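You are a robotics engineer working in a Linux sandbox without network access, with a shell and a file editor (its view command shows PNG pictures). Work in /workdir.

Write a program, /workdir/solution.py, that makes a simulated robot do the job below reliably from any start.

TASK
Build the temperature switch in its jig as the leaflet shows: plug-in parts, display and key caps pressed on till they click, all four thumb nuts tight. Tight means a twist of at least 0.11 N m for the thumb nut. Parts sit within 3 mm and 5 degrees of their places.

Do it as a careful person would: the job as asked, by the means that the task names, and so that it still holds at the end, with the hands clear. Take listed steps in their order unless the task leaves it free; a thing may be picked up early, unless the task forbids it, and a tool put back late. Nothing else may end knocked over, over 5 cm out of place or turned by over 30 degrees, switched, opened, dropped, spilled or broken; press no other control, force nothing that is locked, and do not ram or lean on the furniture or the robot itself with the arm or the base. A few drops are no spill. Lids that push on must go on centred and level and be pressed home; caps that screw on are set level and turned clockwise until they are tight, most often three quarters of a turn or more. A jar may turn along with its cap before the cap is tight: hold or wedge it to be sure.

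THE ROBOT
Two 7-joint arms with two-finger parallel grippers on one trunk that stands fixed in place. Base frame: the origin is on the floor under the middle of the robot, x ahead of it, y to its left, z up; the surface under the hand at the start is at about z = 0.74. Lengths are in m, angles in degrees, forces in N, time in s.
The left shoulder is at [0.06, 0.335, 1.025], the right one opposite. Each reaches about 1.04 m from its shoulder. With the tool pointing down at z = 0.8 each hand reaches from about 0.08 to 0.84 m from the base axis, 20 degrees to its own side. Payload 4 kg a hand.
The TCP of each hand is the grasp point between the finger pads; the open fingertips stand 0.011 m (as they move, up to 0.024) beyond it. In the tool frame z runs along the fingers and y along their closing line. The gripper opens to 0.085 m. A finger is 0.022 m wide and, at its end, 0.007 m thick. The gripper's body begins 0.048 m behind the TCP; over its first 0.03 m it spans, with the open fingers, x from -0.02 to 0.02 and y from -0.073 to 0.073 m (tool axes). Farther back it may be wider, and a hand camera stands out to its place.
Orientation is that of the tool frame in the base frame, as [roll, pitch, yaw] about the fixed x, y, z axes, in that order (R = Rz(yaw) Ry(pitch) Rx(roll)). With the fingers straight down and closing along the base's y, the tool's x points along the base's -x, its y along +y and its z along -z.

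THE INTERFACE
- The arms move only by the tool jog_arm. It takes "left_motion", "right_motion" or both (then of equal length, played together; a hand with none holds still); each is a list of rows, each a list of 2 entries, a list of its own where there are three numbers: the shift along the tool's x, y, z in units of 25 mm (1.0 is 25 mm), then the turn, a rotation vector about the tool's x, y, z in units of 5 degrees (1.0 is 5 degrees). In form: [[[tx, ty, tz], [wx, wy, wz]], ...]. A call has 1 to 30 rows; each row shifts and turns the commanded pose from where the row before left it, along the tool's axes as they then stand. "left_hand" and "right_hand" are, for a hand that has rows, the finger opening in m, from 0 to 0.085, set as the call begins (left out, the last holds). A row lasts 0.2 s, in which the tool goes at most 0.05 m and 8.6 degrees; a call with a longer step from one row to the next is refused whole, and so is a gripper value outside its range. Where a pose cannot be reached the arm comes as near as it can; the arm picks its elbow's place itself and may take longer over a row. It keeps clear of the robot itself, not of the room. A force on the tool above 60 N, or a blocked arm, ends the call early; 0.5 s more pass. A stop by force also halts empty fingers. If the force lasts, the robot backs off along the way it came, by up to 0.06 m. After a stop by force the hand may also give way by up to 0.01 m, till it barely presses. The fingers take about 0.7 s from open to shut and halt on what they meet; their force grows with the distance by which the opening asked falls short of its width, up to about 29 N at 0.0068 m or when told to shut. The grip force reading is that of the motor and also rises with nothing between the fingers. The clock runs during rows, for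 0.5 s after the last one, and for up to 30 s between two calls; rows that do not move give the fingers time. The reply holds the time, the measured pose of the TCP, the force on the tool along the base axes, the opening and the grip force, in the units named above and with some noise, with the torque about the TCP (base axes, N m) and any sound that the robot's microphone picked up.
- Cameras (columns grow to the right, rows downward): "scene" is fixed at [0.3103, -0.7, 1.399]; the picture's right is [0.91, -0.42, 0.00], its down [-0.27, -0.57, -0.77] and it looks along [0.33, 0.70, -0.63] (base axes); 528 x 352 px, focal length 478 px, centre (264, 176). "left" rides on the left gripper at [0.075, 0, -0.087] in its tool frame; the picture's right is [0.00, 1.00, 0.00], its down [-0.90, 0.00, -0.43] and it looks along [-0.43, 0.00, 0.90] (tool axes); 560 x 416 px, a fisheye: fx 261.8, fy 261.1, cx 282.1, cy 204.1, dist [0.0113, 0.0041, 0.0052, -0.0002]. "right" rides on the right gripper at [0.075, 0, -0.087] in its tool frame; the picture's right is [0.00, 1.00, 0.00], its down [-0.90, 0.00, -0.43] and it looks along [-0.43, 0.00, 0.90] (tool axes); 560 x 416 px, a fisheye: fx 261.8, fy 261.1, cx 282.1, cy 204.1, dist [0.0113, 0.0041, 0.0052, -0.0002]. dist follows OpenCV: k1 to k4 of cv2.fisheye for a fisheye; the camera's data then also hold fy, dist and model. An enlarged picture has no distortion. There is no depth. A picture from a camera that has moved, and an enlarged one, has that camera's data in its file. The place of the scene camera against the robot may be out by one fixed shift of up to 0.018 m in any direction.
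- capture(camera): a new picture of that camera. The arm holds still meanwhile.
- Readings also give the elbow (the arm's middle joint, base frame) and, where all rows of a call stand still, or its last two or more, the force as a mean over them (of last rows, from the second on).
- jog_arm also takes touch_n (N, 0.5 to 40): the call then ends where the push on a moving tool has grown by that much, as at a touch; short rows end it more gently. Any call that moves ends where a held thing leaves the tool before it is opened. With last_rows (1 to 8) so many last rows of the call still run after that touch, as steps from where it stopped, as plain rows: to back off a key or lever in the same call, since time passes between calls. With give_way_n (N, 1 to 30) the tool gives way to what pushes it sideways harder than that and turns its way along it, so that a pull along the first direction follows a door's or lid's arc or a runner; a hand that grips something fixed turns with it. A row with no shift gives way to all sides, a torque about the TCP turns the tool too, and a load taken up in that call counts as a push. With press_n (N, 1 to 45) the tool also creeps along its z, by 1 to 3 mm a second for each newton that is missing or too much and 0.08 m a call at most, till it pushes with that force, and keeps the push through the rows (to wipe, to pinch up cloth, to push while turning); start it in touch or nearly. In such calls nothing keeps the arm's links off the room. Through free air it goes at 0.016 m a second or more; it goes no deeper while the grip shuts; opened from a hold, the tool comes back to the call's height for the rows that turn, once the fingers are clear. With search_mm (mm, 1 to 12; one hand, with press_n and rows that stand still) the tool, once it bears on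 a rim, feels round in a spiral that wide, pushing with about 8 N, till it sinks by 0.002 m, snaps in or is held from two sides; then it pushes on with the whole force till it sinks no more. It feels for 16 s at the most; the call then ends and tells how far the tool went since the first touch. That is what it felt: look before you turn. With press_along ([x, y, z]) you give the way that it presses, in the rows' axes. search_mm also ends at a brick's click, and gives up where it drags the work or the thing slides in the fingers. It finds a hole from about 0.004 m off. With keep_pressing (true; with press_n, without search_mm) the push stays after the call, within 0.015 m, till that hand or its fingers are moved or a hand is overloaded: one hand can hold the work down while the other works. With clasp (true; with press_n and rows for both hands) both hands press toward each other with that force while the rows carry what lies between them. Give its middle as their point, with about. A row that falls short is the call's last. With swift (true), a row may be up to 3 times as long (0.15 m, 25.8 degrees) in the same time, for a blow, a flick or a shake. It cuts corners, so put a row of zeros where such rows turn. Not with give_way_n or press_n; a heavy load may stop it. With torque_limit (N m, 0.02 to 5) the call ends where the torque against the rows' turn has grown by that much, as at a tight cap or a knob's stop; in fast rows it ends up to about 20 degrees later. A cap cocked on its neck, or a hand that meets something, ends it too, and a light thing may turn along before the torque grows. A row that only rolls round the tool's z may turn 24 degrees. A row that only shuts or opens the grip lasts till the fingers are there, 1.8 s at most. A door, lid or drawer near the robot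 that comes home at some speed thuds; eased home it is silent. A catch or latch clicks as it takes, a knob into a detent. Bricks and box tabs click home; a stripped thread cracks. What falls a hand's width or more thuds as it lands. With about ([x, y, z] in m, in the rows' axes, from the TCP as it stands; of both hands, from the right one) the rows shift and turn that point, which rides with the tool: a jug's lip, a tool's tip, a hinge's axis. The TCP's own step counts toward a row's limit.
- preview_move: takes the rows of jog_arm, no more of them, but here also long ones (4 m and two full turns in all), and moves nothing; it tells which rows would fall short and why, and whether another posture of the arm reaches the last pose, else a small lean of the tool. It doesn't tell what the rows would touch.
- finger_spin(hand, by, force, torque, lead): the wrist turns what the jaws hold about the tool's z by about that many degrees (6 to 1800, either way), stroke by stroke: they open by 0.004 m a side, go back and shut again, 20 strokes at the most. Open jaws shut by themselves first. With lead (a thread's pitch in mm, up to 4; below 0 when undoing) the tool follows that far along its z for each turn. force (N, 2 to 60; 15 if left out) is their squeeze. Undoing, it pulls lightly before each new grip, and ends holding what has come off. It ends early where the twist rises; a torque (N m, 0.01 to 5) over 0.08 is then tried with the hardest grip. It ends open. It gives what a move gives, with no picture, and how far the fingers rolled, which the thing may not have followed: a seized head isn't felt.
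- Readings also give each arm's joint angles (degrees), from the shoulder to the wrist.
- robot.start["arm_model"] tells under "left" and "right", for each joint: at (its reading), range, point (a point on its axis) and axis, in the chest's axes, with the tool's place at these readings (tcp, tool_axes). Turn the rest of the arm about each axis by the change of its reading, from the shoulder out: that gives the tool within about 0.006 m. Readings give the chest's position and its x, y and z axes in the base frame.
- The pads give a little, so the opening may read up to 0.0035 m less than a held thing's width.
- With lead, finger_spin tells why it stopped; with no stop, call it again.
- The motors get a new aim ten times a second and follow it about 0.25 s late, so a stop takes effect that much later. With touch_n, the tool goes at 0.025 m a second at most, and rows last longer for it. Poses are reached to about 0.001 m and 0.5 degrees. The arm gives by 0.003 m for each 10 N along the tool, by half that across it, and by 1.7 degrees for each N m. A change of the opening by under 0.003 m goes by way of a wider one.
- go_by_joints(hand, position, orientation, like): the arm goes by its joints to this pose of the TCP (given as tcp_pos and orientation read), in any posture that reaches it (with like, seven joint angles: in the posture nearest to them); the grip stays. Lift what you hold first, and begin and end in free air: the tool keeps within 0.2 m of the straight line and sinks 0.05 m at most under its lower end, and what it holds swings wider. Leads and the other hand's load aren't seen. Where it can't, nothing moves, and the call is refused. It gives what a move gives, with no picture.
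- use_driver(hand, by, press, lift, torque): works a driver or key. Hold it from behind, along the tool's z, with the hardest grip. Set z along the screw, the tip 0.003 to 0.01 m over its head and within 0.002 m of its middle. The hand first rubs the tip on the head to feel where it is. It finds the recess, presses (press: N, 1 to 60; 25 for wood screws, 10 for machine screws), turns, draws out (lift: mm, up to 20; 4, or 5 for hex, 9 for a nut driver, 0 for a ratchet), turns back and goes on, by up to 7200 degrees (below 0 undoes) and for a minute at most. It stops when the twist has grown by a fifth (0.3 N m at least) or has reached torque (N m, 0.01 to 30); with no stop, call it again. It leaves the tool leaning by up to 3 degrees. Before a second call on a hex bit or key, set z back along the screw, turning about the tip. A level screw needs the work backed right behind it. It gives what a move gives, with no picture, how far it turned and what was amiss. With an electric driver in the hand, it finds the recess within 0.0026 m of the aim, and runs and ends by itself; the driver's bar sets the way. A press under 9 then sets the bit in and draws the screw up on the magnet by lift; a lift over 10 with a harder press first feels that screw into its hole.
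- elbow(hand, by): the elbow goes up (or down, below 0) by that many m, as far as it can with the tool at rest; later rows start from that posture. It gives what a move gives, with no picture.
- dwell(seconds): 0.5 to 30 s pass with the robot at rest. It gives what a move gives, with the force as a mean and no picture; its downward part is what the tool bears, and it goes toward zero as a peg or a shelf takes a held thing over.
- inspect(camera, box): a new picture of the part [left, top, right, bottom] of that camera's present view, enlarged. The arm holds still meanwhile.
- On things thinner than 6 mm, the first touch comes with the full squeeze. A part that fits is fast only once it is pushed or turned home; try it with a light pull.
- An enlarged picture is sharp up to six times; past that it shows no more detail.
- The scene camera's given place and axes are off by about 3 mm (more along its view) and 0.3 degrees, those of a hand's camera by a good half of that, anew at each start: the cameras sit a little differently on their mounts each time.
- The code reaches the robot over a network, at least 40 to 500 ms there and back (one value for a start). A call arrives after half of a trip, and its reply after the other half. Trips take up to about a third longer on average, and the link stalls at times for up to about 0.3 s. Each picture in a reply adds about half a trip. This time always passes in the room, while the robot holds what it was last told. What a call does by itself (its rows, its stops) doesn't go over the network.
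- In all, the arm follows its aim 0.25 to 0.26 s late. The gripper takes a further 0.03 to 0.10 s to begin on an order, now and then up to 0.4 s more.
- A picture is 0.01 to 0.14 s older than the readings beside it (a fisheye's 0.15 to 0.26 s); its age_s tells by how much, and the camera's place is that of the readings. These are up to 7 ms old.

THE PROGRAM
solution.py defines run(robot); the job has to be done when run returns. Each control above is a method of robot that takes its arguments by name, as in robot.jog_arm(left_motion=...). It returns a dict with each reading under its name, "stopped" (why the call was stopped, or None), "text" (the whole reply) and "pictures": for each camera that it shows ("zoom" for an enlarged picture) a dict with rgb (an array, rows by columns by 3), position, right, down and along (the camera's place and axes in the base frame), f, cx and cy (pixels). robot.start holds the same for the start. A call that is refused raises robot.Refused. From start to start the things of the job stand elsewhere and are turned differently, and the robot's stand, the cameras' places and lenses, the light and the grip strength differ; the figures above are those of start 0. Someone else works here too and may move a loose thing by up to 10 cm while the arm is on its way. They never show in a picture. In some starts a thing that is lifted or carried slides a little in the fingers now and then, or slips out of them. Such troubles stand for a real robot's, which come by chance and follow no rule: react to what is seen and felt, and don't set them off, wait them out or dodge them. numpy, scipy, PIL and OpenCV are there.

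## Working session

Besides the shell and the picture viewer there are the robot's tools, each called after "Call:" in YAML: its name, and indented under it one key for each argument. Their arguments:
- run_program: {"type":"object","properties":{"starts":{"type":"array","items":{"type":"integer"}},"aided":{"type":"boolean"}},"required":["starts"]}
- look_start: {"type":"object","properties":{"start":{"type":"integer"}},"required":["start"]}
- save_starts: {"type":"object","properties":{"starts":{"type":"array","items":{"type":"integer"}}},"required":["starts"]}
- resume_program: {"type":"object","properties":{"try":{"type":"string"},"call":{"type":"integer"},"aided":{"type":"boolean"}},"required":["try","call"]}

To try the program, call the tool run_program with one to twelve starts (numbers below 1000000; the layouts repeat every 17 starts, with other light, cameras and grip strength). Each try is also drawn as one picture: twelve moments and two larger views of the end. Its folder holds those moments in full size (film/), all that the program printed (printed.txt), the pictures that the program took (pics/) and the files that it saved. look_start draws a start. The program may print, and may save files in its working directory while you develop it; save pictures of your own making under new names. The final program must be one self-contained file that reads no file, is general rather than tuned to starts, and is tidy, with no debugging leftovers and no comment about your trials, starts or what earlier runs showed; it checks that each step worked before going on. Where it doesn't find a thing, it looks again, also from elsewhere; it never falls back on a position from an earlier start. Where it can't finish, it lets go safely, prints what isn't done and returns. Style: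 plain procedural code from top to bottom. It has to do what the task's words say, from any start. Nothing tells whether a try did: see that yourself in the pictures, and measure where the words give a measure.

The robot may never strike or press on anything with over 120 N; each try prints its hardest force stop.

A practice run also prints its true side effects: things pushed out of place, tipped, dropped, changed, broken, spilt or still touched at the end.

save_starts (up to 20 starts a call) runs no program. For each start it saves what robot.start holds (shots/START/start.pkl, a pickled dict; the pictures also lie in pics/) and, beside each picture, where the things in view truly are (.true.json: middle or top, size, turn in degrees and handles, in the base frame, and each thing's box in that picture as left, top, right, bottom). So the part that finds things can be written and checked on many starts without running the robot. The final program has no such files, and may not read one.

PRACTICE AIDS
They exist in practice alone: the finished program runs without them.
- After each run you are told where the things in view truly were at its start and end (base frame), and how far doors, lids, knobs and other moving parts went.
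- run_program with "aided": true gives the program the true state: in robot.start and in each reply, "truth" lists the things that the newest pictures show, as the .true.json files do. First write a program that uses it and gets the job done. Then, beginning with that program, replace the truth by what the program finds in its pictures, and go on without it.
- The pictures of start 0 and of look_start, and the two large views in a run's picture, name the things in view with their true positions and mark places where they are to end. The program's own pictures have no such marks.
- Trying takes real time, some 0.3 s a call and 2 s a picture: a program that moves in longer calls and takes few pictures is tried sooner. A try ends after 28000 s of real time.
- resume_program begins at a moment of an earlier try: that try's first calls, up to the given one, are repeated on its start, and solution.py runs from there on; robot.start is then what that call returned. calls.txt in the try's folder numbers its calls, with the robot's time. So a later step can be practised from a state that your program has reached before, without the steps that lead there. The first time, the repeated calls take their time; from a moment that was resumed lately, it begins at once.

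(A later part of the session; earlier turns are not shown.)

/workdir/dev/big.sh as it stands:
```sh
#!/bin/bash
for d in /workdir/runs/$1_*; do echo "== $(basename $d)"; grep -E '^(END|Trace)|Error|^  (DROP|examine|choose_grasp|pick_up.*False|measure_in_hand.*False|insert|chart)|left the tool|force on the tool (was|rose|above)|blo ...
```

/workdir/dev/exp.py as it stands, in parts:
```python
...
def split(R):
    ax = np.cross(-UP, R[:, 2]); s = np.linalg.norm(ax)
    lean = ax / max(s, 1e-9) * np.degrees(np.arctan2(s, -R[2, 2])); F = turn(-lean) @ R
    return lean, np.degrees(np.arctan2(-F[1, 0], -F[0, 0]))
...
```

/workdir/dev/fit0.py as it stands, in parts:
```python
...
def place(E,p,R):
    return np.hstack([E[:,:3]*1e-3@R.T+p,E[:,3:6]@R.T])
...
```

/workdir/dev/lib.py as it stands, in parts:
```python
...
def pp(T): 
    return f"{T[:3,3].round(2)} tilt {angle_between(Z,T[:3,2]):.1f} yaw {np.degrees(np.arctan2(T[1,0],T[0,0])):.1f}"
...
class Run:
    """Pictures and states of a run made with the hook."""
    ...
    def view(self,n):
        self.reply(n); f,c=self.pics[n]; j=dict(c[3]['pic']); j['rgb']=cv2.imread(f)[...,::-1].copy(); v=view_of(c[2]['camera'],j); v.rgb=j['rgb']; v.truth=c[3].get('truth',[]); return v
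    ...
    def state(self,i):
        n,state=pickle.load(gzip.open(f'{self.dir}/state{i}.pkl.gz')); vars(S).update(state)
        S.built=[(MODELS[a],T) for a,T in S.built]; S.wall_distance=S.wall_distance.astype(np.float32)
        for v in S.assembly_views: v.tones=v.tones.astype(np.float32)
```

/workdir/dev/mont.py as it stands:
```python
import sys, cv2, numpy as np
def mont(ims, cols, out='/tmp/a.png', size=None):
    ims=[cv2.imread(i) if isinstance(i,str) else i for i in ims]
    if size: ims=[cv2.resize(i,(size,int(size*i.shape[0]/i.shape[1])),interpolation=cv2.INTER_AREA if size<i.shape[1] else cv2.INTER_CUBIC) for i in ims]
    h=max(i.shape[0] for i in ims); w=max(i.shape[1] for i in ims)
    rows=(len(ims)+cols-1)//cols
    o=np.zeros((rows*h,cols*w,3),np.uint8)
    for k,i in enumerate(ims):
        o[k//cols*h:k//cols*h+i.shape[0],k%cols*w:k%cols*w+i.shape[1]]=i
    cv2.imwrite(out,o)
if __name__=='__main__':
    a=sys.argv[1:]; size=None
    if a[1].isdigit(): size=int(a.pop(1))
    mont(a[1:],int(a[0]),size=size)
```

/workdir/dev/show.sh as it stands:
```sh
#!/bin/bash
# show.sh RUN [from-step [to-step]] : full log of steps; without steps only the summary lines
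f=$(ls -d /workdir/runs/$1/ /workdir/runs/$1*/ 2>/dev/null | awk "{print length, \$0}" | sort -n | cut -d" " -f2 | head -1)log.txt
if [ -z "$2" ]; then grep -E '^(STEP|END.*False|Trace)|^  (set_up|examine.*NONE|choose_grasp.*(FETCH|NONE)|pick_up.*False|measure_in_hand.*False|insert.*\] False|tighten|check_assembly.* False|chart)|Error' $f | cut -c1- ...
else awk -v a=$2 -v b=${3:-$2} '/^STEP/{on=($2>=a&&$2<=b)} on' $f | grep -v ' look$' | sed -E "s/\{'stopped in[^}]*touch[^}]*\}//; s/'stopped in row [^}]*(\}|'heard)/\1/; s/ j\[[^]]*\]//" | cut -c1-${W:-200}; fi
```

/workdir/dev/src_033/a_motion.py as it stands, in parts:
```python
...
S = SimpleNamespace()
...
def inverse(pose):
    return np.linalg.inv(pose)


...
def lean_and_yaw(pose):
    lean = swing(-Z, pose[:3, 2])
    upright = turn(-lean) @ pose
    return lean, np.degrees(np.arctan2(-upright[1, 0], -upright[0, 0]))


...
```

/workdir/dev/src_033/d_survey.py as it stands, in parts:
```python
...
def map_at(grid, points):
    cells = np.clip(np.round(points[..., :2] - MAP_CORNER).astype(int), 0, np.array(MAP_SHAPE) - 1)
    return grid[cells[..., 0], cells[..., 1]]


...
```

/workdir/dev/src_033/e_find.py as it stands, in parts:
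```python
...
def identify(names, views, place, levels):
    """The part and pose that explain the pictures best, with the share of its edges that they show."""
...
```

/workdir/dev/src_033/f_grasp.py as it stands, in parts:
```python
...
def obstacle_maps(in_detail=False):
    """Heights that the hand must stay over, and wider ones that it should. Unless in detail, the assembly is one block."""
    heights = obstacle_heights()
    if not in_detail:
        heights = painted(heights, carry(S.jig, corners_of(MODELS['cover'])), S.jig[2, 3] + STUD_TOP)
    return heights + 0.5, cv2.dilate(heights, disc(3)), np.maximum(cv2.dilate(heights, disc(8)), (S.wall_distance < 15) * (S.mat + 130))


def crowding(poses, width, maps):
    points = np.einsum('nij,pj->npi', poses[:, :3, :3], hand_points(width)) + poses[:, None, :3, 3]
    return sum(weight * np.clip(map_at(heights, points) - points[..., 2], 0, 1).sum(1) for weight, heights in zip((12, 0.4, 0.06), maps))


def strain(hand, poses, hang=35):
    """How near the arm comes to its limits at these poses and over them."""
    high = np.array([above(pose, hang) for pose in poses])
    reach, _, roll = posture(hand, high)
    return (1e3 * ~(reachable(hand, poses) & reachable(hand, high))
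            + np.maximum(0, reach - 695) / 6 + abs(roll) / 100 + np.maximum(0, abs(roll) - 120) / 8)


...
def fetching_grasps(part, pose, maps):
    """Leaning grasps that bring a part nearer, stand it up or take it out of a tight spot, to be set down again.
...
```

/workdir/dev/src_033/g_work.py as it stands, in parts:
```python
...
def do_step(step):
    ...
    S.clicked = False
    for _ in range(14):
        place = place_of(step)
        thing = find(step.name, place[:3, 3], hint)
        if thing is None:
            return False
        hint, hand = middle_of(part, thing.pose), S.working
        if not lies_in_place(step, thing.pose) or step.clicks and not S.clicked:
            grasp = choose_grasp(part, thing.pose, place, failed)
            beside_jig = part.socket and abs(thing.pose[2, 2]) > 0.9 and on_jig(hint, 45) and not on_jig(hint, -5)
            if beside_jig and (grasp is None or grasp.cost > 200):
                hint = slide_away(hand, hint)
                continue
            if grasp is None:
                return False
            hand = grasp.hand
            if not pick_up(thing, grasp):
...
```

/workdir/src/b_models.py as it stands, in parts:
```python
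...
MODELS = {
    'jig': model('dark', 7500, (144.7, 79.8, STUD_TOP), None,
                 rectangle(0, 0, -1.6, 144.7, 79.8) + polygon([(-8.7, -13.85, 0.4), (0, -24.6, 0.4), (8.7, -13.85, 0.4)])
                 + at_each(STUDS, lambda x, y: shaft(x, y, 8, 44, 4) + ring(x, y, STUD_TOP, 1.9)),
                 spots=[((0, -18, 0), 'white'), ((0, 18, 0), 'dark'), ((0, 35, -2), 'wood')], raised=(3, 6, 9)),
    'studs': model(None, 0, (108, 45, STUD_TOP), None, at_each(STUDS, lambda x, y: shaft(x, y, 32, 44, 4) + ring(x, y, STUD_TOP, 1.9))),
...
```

```bash
cd /workdir; for s in 1 10 13 8 46 49 35 9; do echo -n "$s:$(grep -c DROP runs/034_start$s/log.txt) "; done; echo; for s in 1 10 13 8 49 35; do echo "== $s"; tac runs/034_start$s/log.txt | awk '{print} /^STEP/{exit}' | tac | grep -E '^(STEP|END|Trace)|Error|^  (DROP|examine|choose_grasp|pick_up.*False|measure_in_hand.*False|insert|chart)|left the tool' | sed -E "s/ \[[0-9.]+s\]//; s/ TRUE \[\('[a-z ]*', / T /; s/^  chart.*/  chart/; s/examine [a-z ]* -> [a-z ]*/ex /; s/choose_grasp/g/; s/ +/ /g" | cut -c1-110 | uniq -c | sed 's/^ *1 //' | awk '/chart|ex NONE/{printf "%s;", $0; p=1; next} {if(p)print ""; p=0; print}' | head -${N:-16}; done
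```

```text
1:4 10:1 13:14 8:3 46:6 49:10 35:13 9:15 
== 1
STEP 13 red cap call 599 t 1397.1
 ex [ 809.43 -203.91 739.8 ] tilt 0.0 yaw 16.5 T [-0.4, -0.1, 0.3], 127.0, 0)]
 g right cost 52.0 FETCH up [0. 0. 1.] gap 20 w 10.8 [ 812.65 -203.82 767.16] lean [ 0.4 -16. ] yaw -178.5
 ex [660.46 -99.78 750.8 ] tilt 0.0 yaw -27.6 T [-0.5, -0.2, 0.3], 170.0, 0)]
 g right cost 2.5 direct gap 19 w 10.8 [660.46 -99.78 778.76] lean [0. 0.] yaw -147.6
 DROP red cap [17.43 -7.1 ] first 10
 ex NONE; chart;
 ex [669.04 96.14 761.9 ] tilt 179.4 yaw 12.8 T [-0.0, -0.2, 1.0], 162.0, 0)]
 g left cost 209.3 FETCH up [-0.24 0.91 -0.34] gap 20 w 10.8 [668.72 87.02 776.66] lean [ 8.6 -0.2] yaw 87.8
 ex [ 662.17 -121.83 756.4 ] tilt 93.3 yaw 178.3 T [-0.3, -0.1, -0.1], 178.0, 92)]
 g right cost 56.9 FETCH up [0.01 0.34 0.94] gap 20 w 10.8 [ 662.6 -107.09 777.27] lean [-11.3 0.3] yaw -91.7
 ex [597.82 336.42 750.8 ] tilt 0.0 yaw -35.9 T [0.2, -0.4, 0.3], 154.0, 0)]
 g left cost 0.8 direct gap 19 w 10.8 [597.82 336.42 778.76] lean [0. 0.] yaw 159.1
 #700 t1639 l r14 [601.1 122.6 844.7] lean [-0.2 0.1] yaw -154.6 F[-0.8, -2.0, -0.8] w0.0 j[60.1, -45.0] stopp
 insert False clicked False err [-1.11 18.98 25.7 ]
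 ex NONE; chart;
== 10
STEP 1 connector call 68 t 128.7
 ex [516.97 -13.11 750.9 ] tilt 0.0 yaw 96.6 T [0.0, 0.1, 0.1], 97.0, 0)]
 g left cost 31.7 direct gap 28 w 20.0 [516.97 -13.11 781.82] lean [-0. 0.] yaw 96.6
 DROP connector [-17.66 2.86] first 1
 ex [ 589.85 -114.34 767.55] tilt 170.8 yaw -89.9
 g left cost 371.4 FETCH up [-0.94 0. -0.34] gap 29 w 20.0 [ 589.88 -102.84 783.73] lean [-54.2 0.1] yaw 90.1
 pick_up False share 0.58 
 ex [ 591.06 -115.77 767.15] tilt 175.6 yaw 89.6
 g left cost 427.4 FETCH up [ 0. -0.98 -0.17] gap 21 w 11.8 [ 580.42 -114.44 784.31] lean [ -3.4 -48.7] yaw 1.
 pick_up False share 0.55 
 ex [ 590.97 -116.55 766.62] tilt 172.8 yaw -90.5
 g left cost 486.4 FETCH up [ 0. 0.94 -0.34] gap 21 w 11.8 [ 582.84 -114.29 784.62] lean [ -5.9 -43. ] yaw -17
 pick_up False share 0.55 
 ex [ 590.84 -115.67 767.6 ] tilt 170.4 yaw -89.8
 g right cost 386.0 FETCH up [ 0. 0.98 -0.17] gap 21 w 11.8 [ 583.43 -112.29 787.78] lean [ -9. -23.3] yaw 2.1
 pick_up False share 0.49 
== 13
STEP 19 nut call 1297 t 3786.6
 chart; ex NONE; chart; ex NONE; chart;      9  ex NONE; chart;      9  ex NONE; chart;      7  ex NONE;
END 19 nut False
== 8
STEP 12 blue cap call 465 t 1065.0
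 ex [ 595.97 -127.23 750.9 ] tilt 0.0 yaw -24.3 T [0.0, 0.2, 0.2], -157.0, 0)]
 g right cost 1.4 direct gap 19 w 10.8 [ 595.97 -127.23 778.86] lean [ 0. -0.] yaw -99.3
 DROP blue cap [ 11.31 -16.25] first 10
 ex NONE; chart; ex NONE; chart; ex NONE; chart;      9  ex NONE; chart;      9  ex NONE; chart;      9  ex NONE;
END 12 blue cap False
== 49
STEP 14 display call 1006 t 2230.5
 ex [489.98 -62.11 750.6 ] tilt 0.0 yaw 102.9 T [0.0, 0.1, 0.6], 103.0, 0)]
 g right cost 0.8 direct gap 32 w 24.0 [489.98 -62.11 780.2 ] lean [ 0. -0.] yaw -77.1
 DROP display [-7.48 14.65] first 5
 ex NONE; chart; ex NONE; chart; ex NONE; chart;      9  ex NONE; chart;      9  ex NONE; chart;      9  ex NONE;
END 14 display False
== 35
STEP 13 red cap call 1192 t 3022.4
 ex [ 809.37 -204.39 739.9 ] tilt 0.0 yaw -6.4 T [-0.4, 0.4, 0.2], 127.0, 0)]
 g right cost 52.0 FETCH up [0. 0. 1.] gap 20 w 10.8 [ 812.55 -203.91 767.26] lean [ 2.4 -15.8] yaw -171.4
 ex [660.26 -99.25 750.9 ] tilt 0.0 yaw -1.0 T [-0.3, 0.3, 0.2], 163.0, 0)]
 g right cost 2.6 direct gap 19 w 10.8 [660.26 -99.25 778.86] lean [-0. -0.] yaw -136.0
 DROP red cap [10.24 1.97] first 1
 ex NONE; chart;
 ex [735.11 64.08 756.62] tilt 92.6 yaw 140.5 T [0.1, 0.4, -0.4], 139.0, 91)]
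 g left cost 203.3 FETCH up [-0.01 1. 0. ] gap 20 w 10.8 [735.62 64.7 777.84] lean [10.3 -8.5] yaw 50.5
 ex [585.1 337.44 756.36] tilt 90.7 yaw -119.9 T [0.0, -0.4, -0.3], -120.0, 91)]
 g left cost 195.6 FETCH up [-0.05 1. 0. ] gap 20 w 10.8 [579.71 340.54 779.2 ] lean [-0.4 -0.6] yaw 150.1
 ex [584.34 338.11 756.17] tilt 92.9 yaw 56.8 T [-0.3, -0.1, 0.1], -121.0, 91)]
 g left cost 195.6 FETCH up [-0.65 -0.76 0. ] gap 20 w 10.8 [578.33 341.69 777.46] lean [-1.5 -2.5] yaw 149.2
 ex [585.76 337.03 756.16] tilt 92.5 yaw 58.6 T [-0.6, 0.0, 0.1], -120.0, 91)]
 g left cost 195.6 FETCH up [-0.53 -0.85 0. ] gap 20 w 10.8 [579.82 340.44 777.46] lean [-1.2 -2.2] yaw 150.1
 ex [584.21 337.43 756.32] tilt 91.5 yaw -120.4 T [-0.1, 0.6, -0.2], -120.0, 92)]
```

```bash
cd /workdir; cat > /tmp/t.py <<'E'
exec(open('/workdir/dev/lib.py').read())
R=Run('034_start35'); R.state(13); part=MODELS['red cap']
L=open(R.dir+'/log.txt').read().split('STEP 13 ')[1].splitlines()
i=[k for k,l in enumerate(L) if 'examine' in l and '585.1 ' in l][0]
ns=[int(l.split()[0][1:]) for l in L[i-6:i] if l.endswith('look')]; V=[R.view(n) for n in ns]; print(ns)
sh,nm,pose=identify(['red cap'],V,np.array([585.,337,757]),np.array([S.mat])); print(sh,pp(pose),pose[:3,2])
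S.blobs=[b for b in S.blobs if b.colour!='red']
maps=obstacle_maps(); G=fetching_grasps(part,pose,maps)
for u in sorted({round(g.rest[2,2],2) for g in G}):
    H=[g for g in G if round(g.rest[2,2],2)==u]; g=min(H,key=lambda g:g.cost); T=g.pose@inverse(g.reach); print(u,len(H),round(g.cost),g.hand,lean_and_yaw(T),strain(g.hand,T[None]),crowding(T[None],g.gap,maps))
print([ (b.colour,b.area,b.place[:2].round()) for b in S.blobs if np.linalg.norm(b.place[:2]-[585,337])<160], map_at(S.wall_distance,pose[:3,3]))
E
python3 /tmp/t.py; for s in 1 10; do echo "== $s"; tac runs/034_start$s/log.txt | awk '{print} /^STEP/{exit}' | tac | grep -E '^(STEP|END|Trace)|Error|^  (DROP|examine|choose_grasp|pick_up.*False|measure_in_hand.*False|insert|chart)|left the tool' | sed -E "s/ \[[0-9.]+s\]//; s/ TRUE \[\('[a-z ]*', / T /; s/^  chart.*/  chart/; s/examine [a-z ]* -> [a-z ]*/ex /; s/choose_grasp/g/; s/ +/ /g" | cut -c1-110 | tail -n +18 | head -14; done
```

```text
[1271, 1273]
0.6660468035383244 [585.05 337.36 756.56] tilt 91.5 yaw -119.2 [-0.87  0.49 -0.03]
-1.0 16 1396 left (array([21.13, 38.01, -0.  ]), np.float64(-29.072785395225328)) [1017.05] [0.]
-0.98 90 367 left (array([10.93, 19.65, -0.  ]), np.float64(150.9272146047747)) [0.08] [0.]
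-0.94 240 357 left (array([ 3.15,  5.67, -0.  ]), np.float64(150.9272146047747)) [0.04] [0.]
0.0 1406 196 left (array([-0.74, -1.32,  0.  ]), np.float64(150.9272146047747)) [0.03] [0.]
0.94 194 1066 left (array([-22.6 , -40.65,   0.  ]), np.float64(-29.072785395225324)) [1000.23] [0.06]
0.98 76 1071 left (array([-22.6 , -40.65,   0.  ]), np.float64(-29.072785395225324)) [1000.23] [0.06]
1.0 10 1081 left (array([-22.6 , -40.65,   0.  ]), np.float64(-29.072785395225324)) [1000.23] [0.]
[('wood', 471.0, array([661., 335.])), ('wood', 295.0, array([665., 265.])), ('wood', 297.0, array([580., 265.])), ('blue', 395.0, array([734., 337.])), ('dark', 125.0, array([734., 337.])), ('wood', 367.5, array([580., 194.])), ('dark', 115.0, array([583., 188.])), ('dark', 133.5, array([664., 256.]))] 244.375
== 1
 chart
 ex [648.7 254.19 756.23] tilt 92.0 yaw -114.6 T [-0.3, 0.4, -0.0], -123.0, 92)]
 g left cost 453.6 FETCH up [0.14 0.99 0. ] gap 20 w 10.8 [637.59 259.2 780.53] lean [ 5.7 12.7] yaw 155.7
 pick_up False share 0.85 
 ex [649.13 254.06 756.89] tilt 95.3 yaw -121.9 T [-0.7, 0.5, -0.3], -123.0, 92)]
 g left cost 514.1 FETCH up [0.83 0.56 0. ] gap 20 w 10.8 [630.9 262.23 778.08] lean [-2.2 -4.9] yaw 155.9
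 pick_up False share 0.85 
 ex [648.81 254.15 756.05] tilt 91.6 yaw -113.7 T [-0.4, 0.5, 0.1], -123.0, 92)]
 g left cost 516.2 FETCH up [-0.05 1. 0. ] gap 20 w 10.8 [637.82 258.99 780.46] lean [ 5.8 13.2] yaw 156.2
 pick_up False share 0.86 
 ex [648.94 253.97 756.4 ] tilt 93.8 yaw -114.1 T [-0.5, 0.7, -0.0], -123.0, 92)]
 g left cost 569.1 FETCH up [0.1 1. 0. ] gap 20 w 10.8 [631.2 261.76 777.66] lean [-1.5 -3.5] yaw 156.3
 pick_up False share 0.86 
 ex [649.06 254.05 756.59] tilt 95.1 yaw -118.6 T [-0.6, 0.6, -0.1], -123.0, 92)]
== 10
 g right cost 208.6 FETCH up [-0.94 0. -0.34] gap 29 w 20.0 [ 589.17 -105.15 790.8 ] lean [-18.1 0.1] yaw -90.
 pick_up False share 0.56 
 ex [ 589.92 -116.52 766.73] tilt 173.2 yaw -90.1
 g right cost 506.4 FETCH up [ 0. 0.94 -0.34] gap 21 w 11.8 [ 584.42 -114.2 786.46] lean [ -6.4 -23.2] yaw -17
 pick_up False share 0.5 
 ex [ 591.39 -115.76 768.22] tilt 169.7 yaw 89.0
 g right cost 405.9 FETCH up [-0.94 0. -0.34] gap 29 w 20.0 [ 593.39 -119.65 787.3 ] lean [32.1 4.6] yaw 86.2
 pick_up False share 0.6 
 ex [ 590.7 -115.26 768.05] tilt 172.4 yaw 89.4
 g left cost 388.5 FETCH up [ 0.94 0. -0.34] gap 29 w 20.0 [ 593.14 -103.18 787.24] lean [-27.7 6.6] yaw 90.6
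 pick_up False share 0.73 
 ex [ 590.07 -115.85 767.94] tilt 172.8 yaw 88.4
 g left cost 418.8 FETCH up [ 0.94 0. -0.34] gap 29 w 20.0 [ 592.26 -104.9 785.83] lean [-36.2 6.2] yaw -90.1
 pick_up False share 0.5 
```

```bash
cd /workdir; cat > dev/stuck.py <<'E'
exec(open('/workdir/dev/lib.py').read())
def looks_before(R,step,pattern,k=0,count=2):
    L=open(R.dir+'/log.txt').read().split(f'STEP {step} ')[1].splitlines()
    i=[j for j,l in enumerate(L) if pattern in l][k]
    return [int(l.split()[0][1:]) for l in L[:i] if l.endswith('look')][-count:]
E
cat > /tmp/t.py <<'E'
exec(open('/workdir/dev/stuck.py').read())
ims=[]
for name,step,pat,k in (('034_start1',13,'648.7 ',0),('034_start10',1,'examine',1),('034_start8',12,'examine',1),('034_start49',14,'examine',1)):
    R=Run(name); R.state(step); ns=looks_before(R,step,pat,k); print(name,ns)
    ims.append(np.vstack([cv2.resize(R.view(n).rgb[...,::-1],(380,380)) for n in ns]))
cv2.imwrite('/tmp/a.png',np.hstack(ims))
E
python3 /tmp/t.py; for a in "8 12" "49 14"; do set -- $a; echo == $1; W=400 dev/show.sh 034_start$1 $2 | grep -E 'identify|chart' | head -8 | sed -E 's/^  chart.*/chart/; s/ +/ /g' | cut -c1-150; done; echo == 13; W=400 dev/show.sh 034_start13 16 18 | grep -E 'STEP|DROP|identify|chart' | sed -E 's/^  chart.*/chart/; s/ +/ /g' | cut -c1-130 | tail -12
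```

```text
034_start1 [730, 732]
034_start10 [86, 88]
034_start8 [487, 489]
034_start49 [1024, 1026]
== 8
 identify [3.0s] ['relay', 'display', 'blue cap'] 2v at [ 595.89 -127.01 759.9 ] -> blue cap 0.72 [ 596.14 -126.94 751.27] tilt 2.0 yaw -9.9
 identify [27.3s] ['relay', 'display', 'blue cap'] 2v at [589.57 -11.73 803.05] -> relay 0.49 [582.58 -11.79 760.95] tilt 171.8 yaw -88.8
 identify [56.3s] ['relay', 'display', 'blue cap'] 4v at [589.57 -11.73 803.05] -> blue cap 0.50 [578.14 9.51 788.31] tilt 84.4 yaw 2.7
chart
 identify [25.2s] ['relay', 'display', 'blue cap'] 2v at [584.76 -45.59 796.9 ] -> blue cap 0.63 [587.34 -44.23 790.56] tilt 69.6 yaw -49.9
 identify [57.4s] ['relay', 'display', 'blue cap'] 4v at [584.76 -45.59 796.9 ] -> display 0.63 [590.01 -30.04 786.69] tilt 174.6 yaw -89.8
chart
 identify [29.7s] ['relay', 'display', 'blue cap'] 2v at [584.78 -45.81 796.9 ] -> blue cap 0.68 [578.67 -50.88 795.97] tilt 110.4 yaw 130.4
== 49
 identify [7.5s] ['relay', 'display', 'blue cap'] 2v at [488.81 -62.24 759.6 ] -> display 0.75 [490.32 -61.78 751.18] tilt 1.6 yaw 102.9
 identify [27.2s] ['relay', 'display', 'blue cap'] 2v at [583.64 84.23 802.75] -> blue cap 0.78 [578.12 103.22 790.85] tilt 2.0 yaw 37.6
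chart
 identify [26.4s] ['relay', 'display', 'blue cap'] 2v at [601.05 91.33 796.6 ] -> relay 0.00 [601.05 91.33 750.6 ] tilt 0.0 yaw 0.0
chart
 identify [24.7s] ['relay', 'display', 'blue cap'] 2v at [603.32 93.32 796.6 ] -> relay 0.00 [603.32 93.32 750.6 ] tilt 0.0 yaw 0.0
chart
 identify [2.8s] ['relay', 'display', 'blue cap'] 2v at [645.18 100.21 759.6 ] -> relay 0.00 [645.18 100.21 750.6 ] tilt 0.0 yaw 0.0
== 13
chart
 identify [2.2s] ['nut', 'yellow cap'] 2v at [583.16 102.17 759.6 ] -> nut 0.70 [583.14 101.95 761.51] tilt 177.2 yaw 4.0
 identify [2.9s] ['nut', 'yellow cap'] 2v at [599.75 279.84 759.49] -> nut 0.87 [600.69 289.03 756.83] tilt 90.3 yaw -2.5
 identify [5.7s] ['nut', 'yellow cap'] 4v at [599.75 279.84 759.49] -> nut 0.68 [600.58 288.68 757.68] tilt 90.0 yaw -2.5
 identify [2.4s] ['nut', 'yellow cap'] 2v at [600.33 279.8 757.95] -> nut 0.90 [600.05 282.1 751.02] tilt 0.6 yaw -4.9
STEP 18 nut call 1215 t 3423.0
 identify [1.9s] ['nut', 'yellow cap'] 2v at [ 780.04 -176.84 759.6 ] -> nut 0.85 [ 779.96 -177.14 750.75] tilt 0.8 yaw -16.0
 identify [2.6s] ['nut', 'yellow cap'] 2v at [ 560.32 -100.13 755.98] -> nut 0.79 [ 560.43 -100.15 750.88] tilt 0.8 yaw -16.5
 DROP nut [-11.72 -15.11] first 5
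 identify [5.9s] ['nut', 'yellow cap'] 2v at [600.79 56.41 802.75] -> yellow cap 0.62 [588.6 52.35 807.46] tilt 81.6 yaw 151.8
chart
 identify [3.1s] ['nut', 'yellow cap'] 2v at [ 718.32 -252.39 759.6 ] -> nut 0.87 [ 718.05 -252.28 750.56] tilt 0.9 yaw 10.1
```

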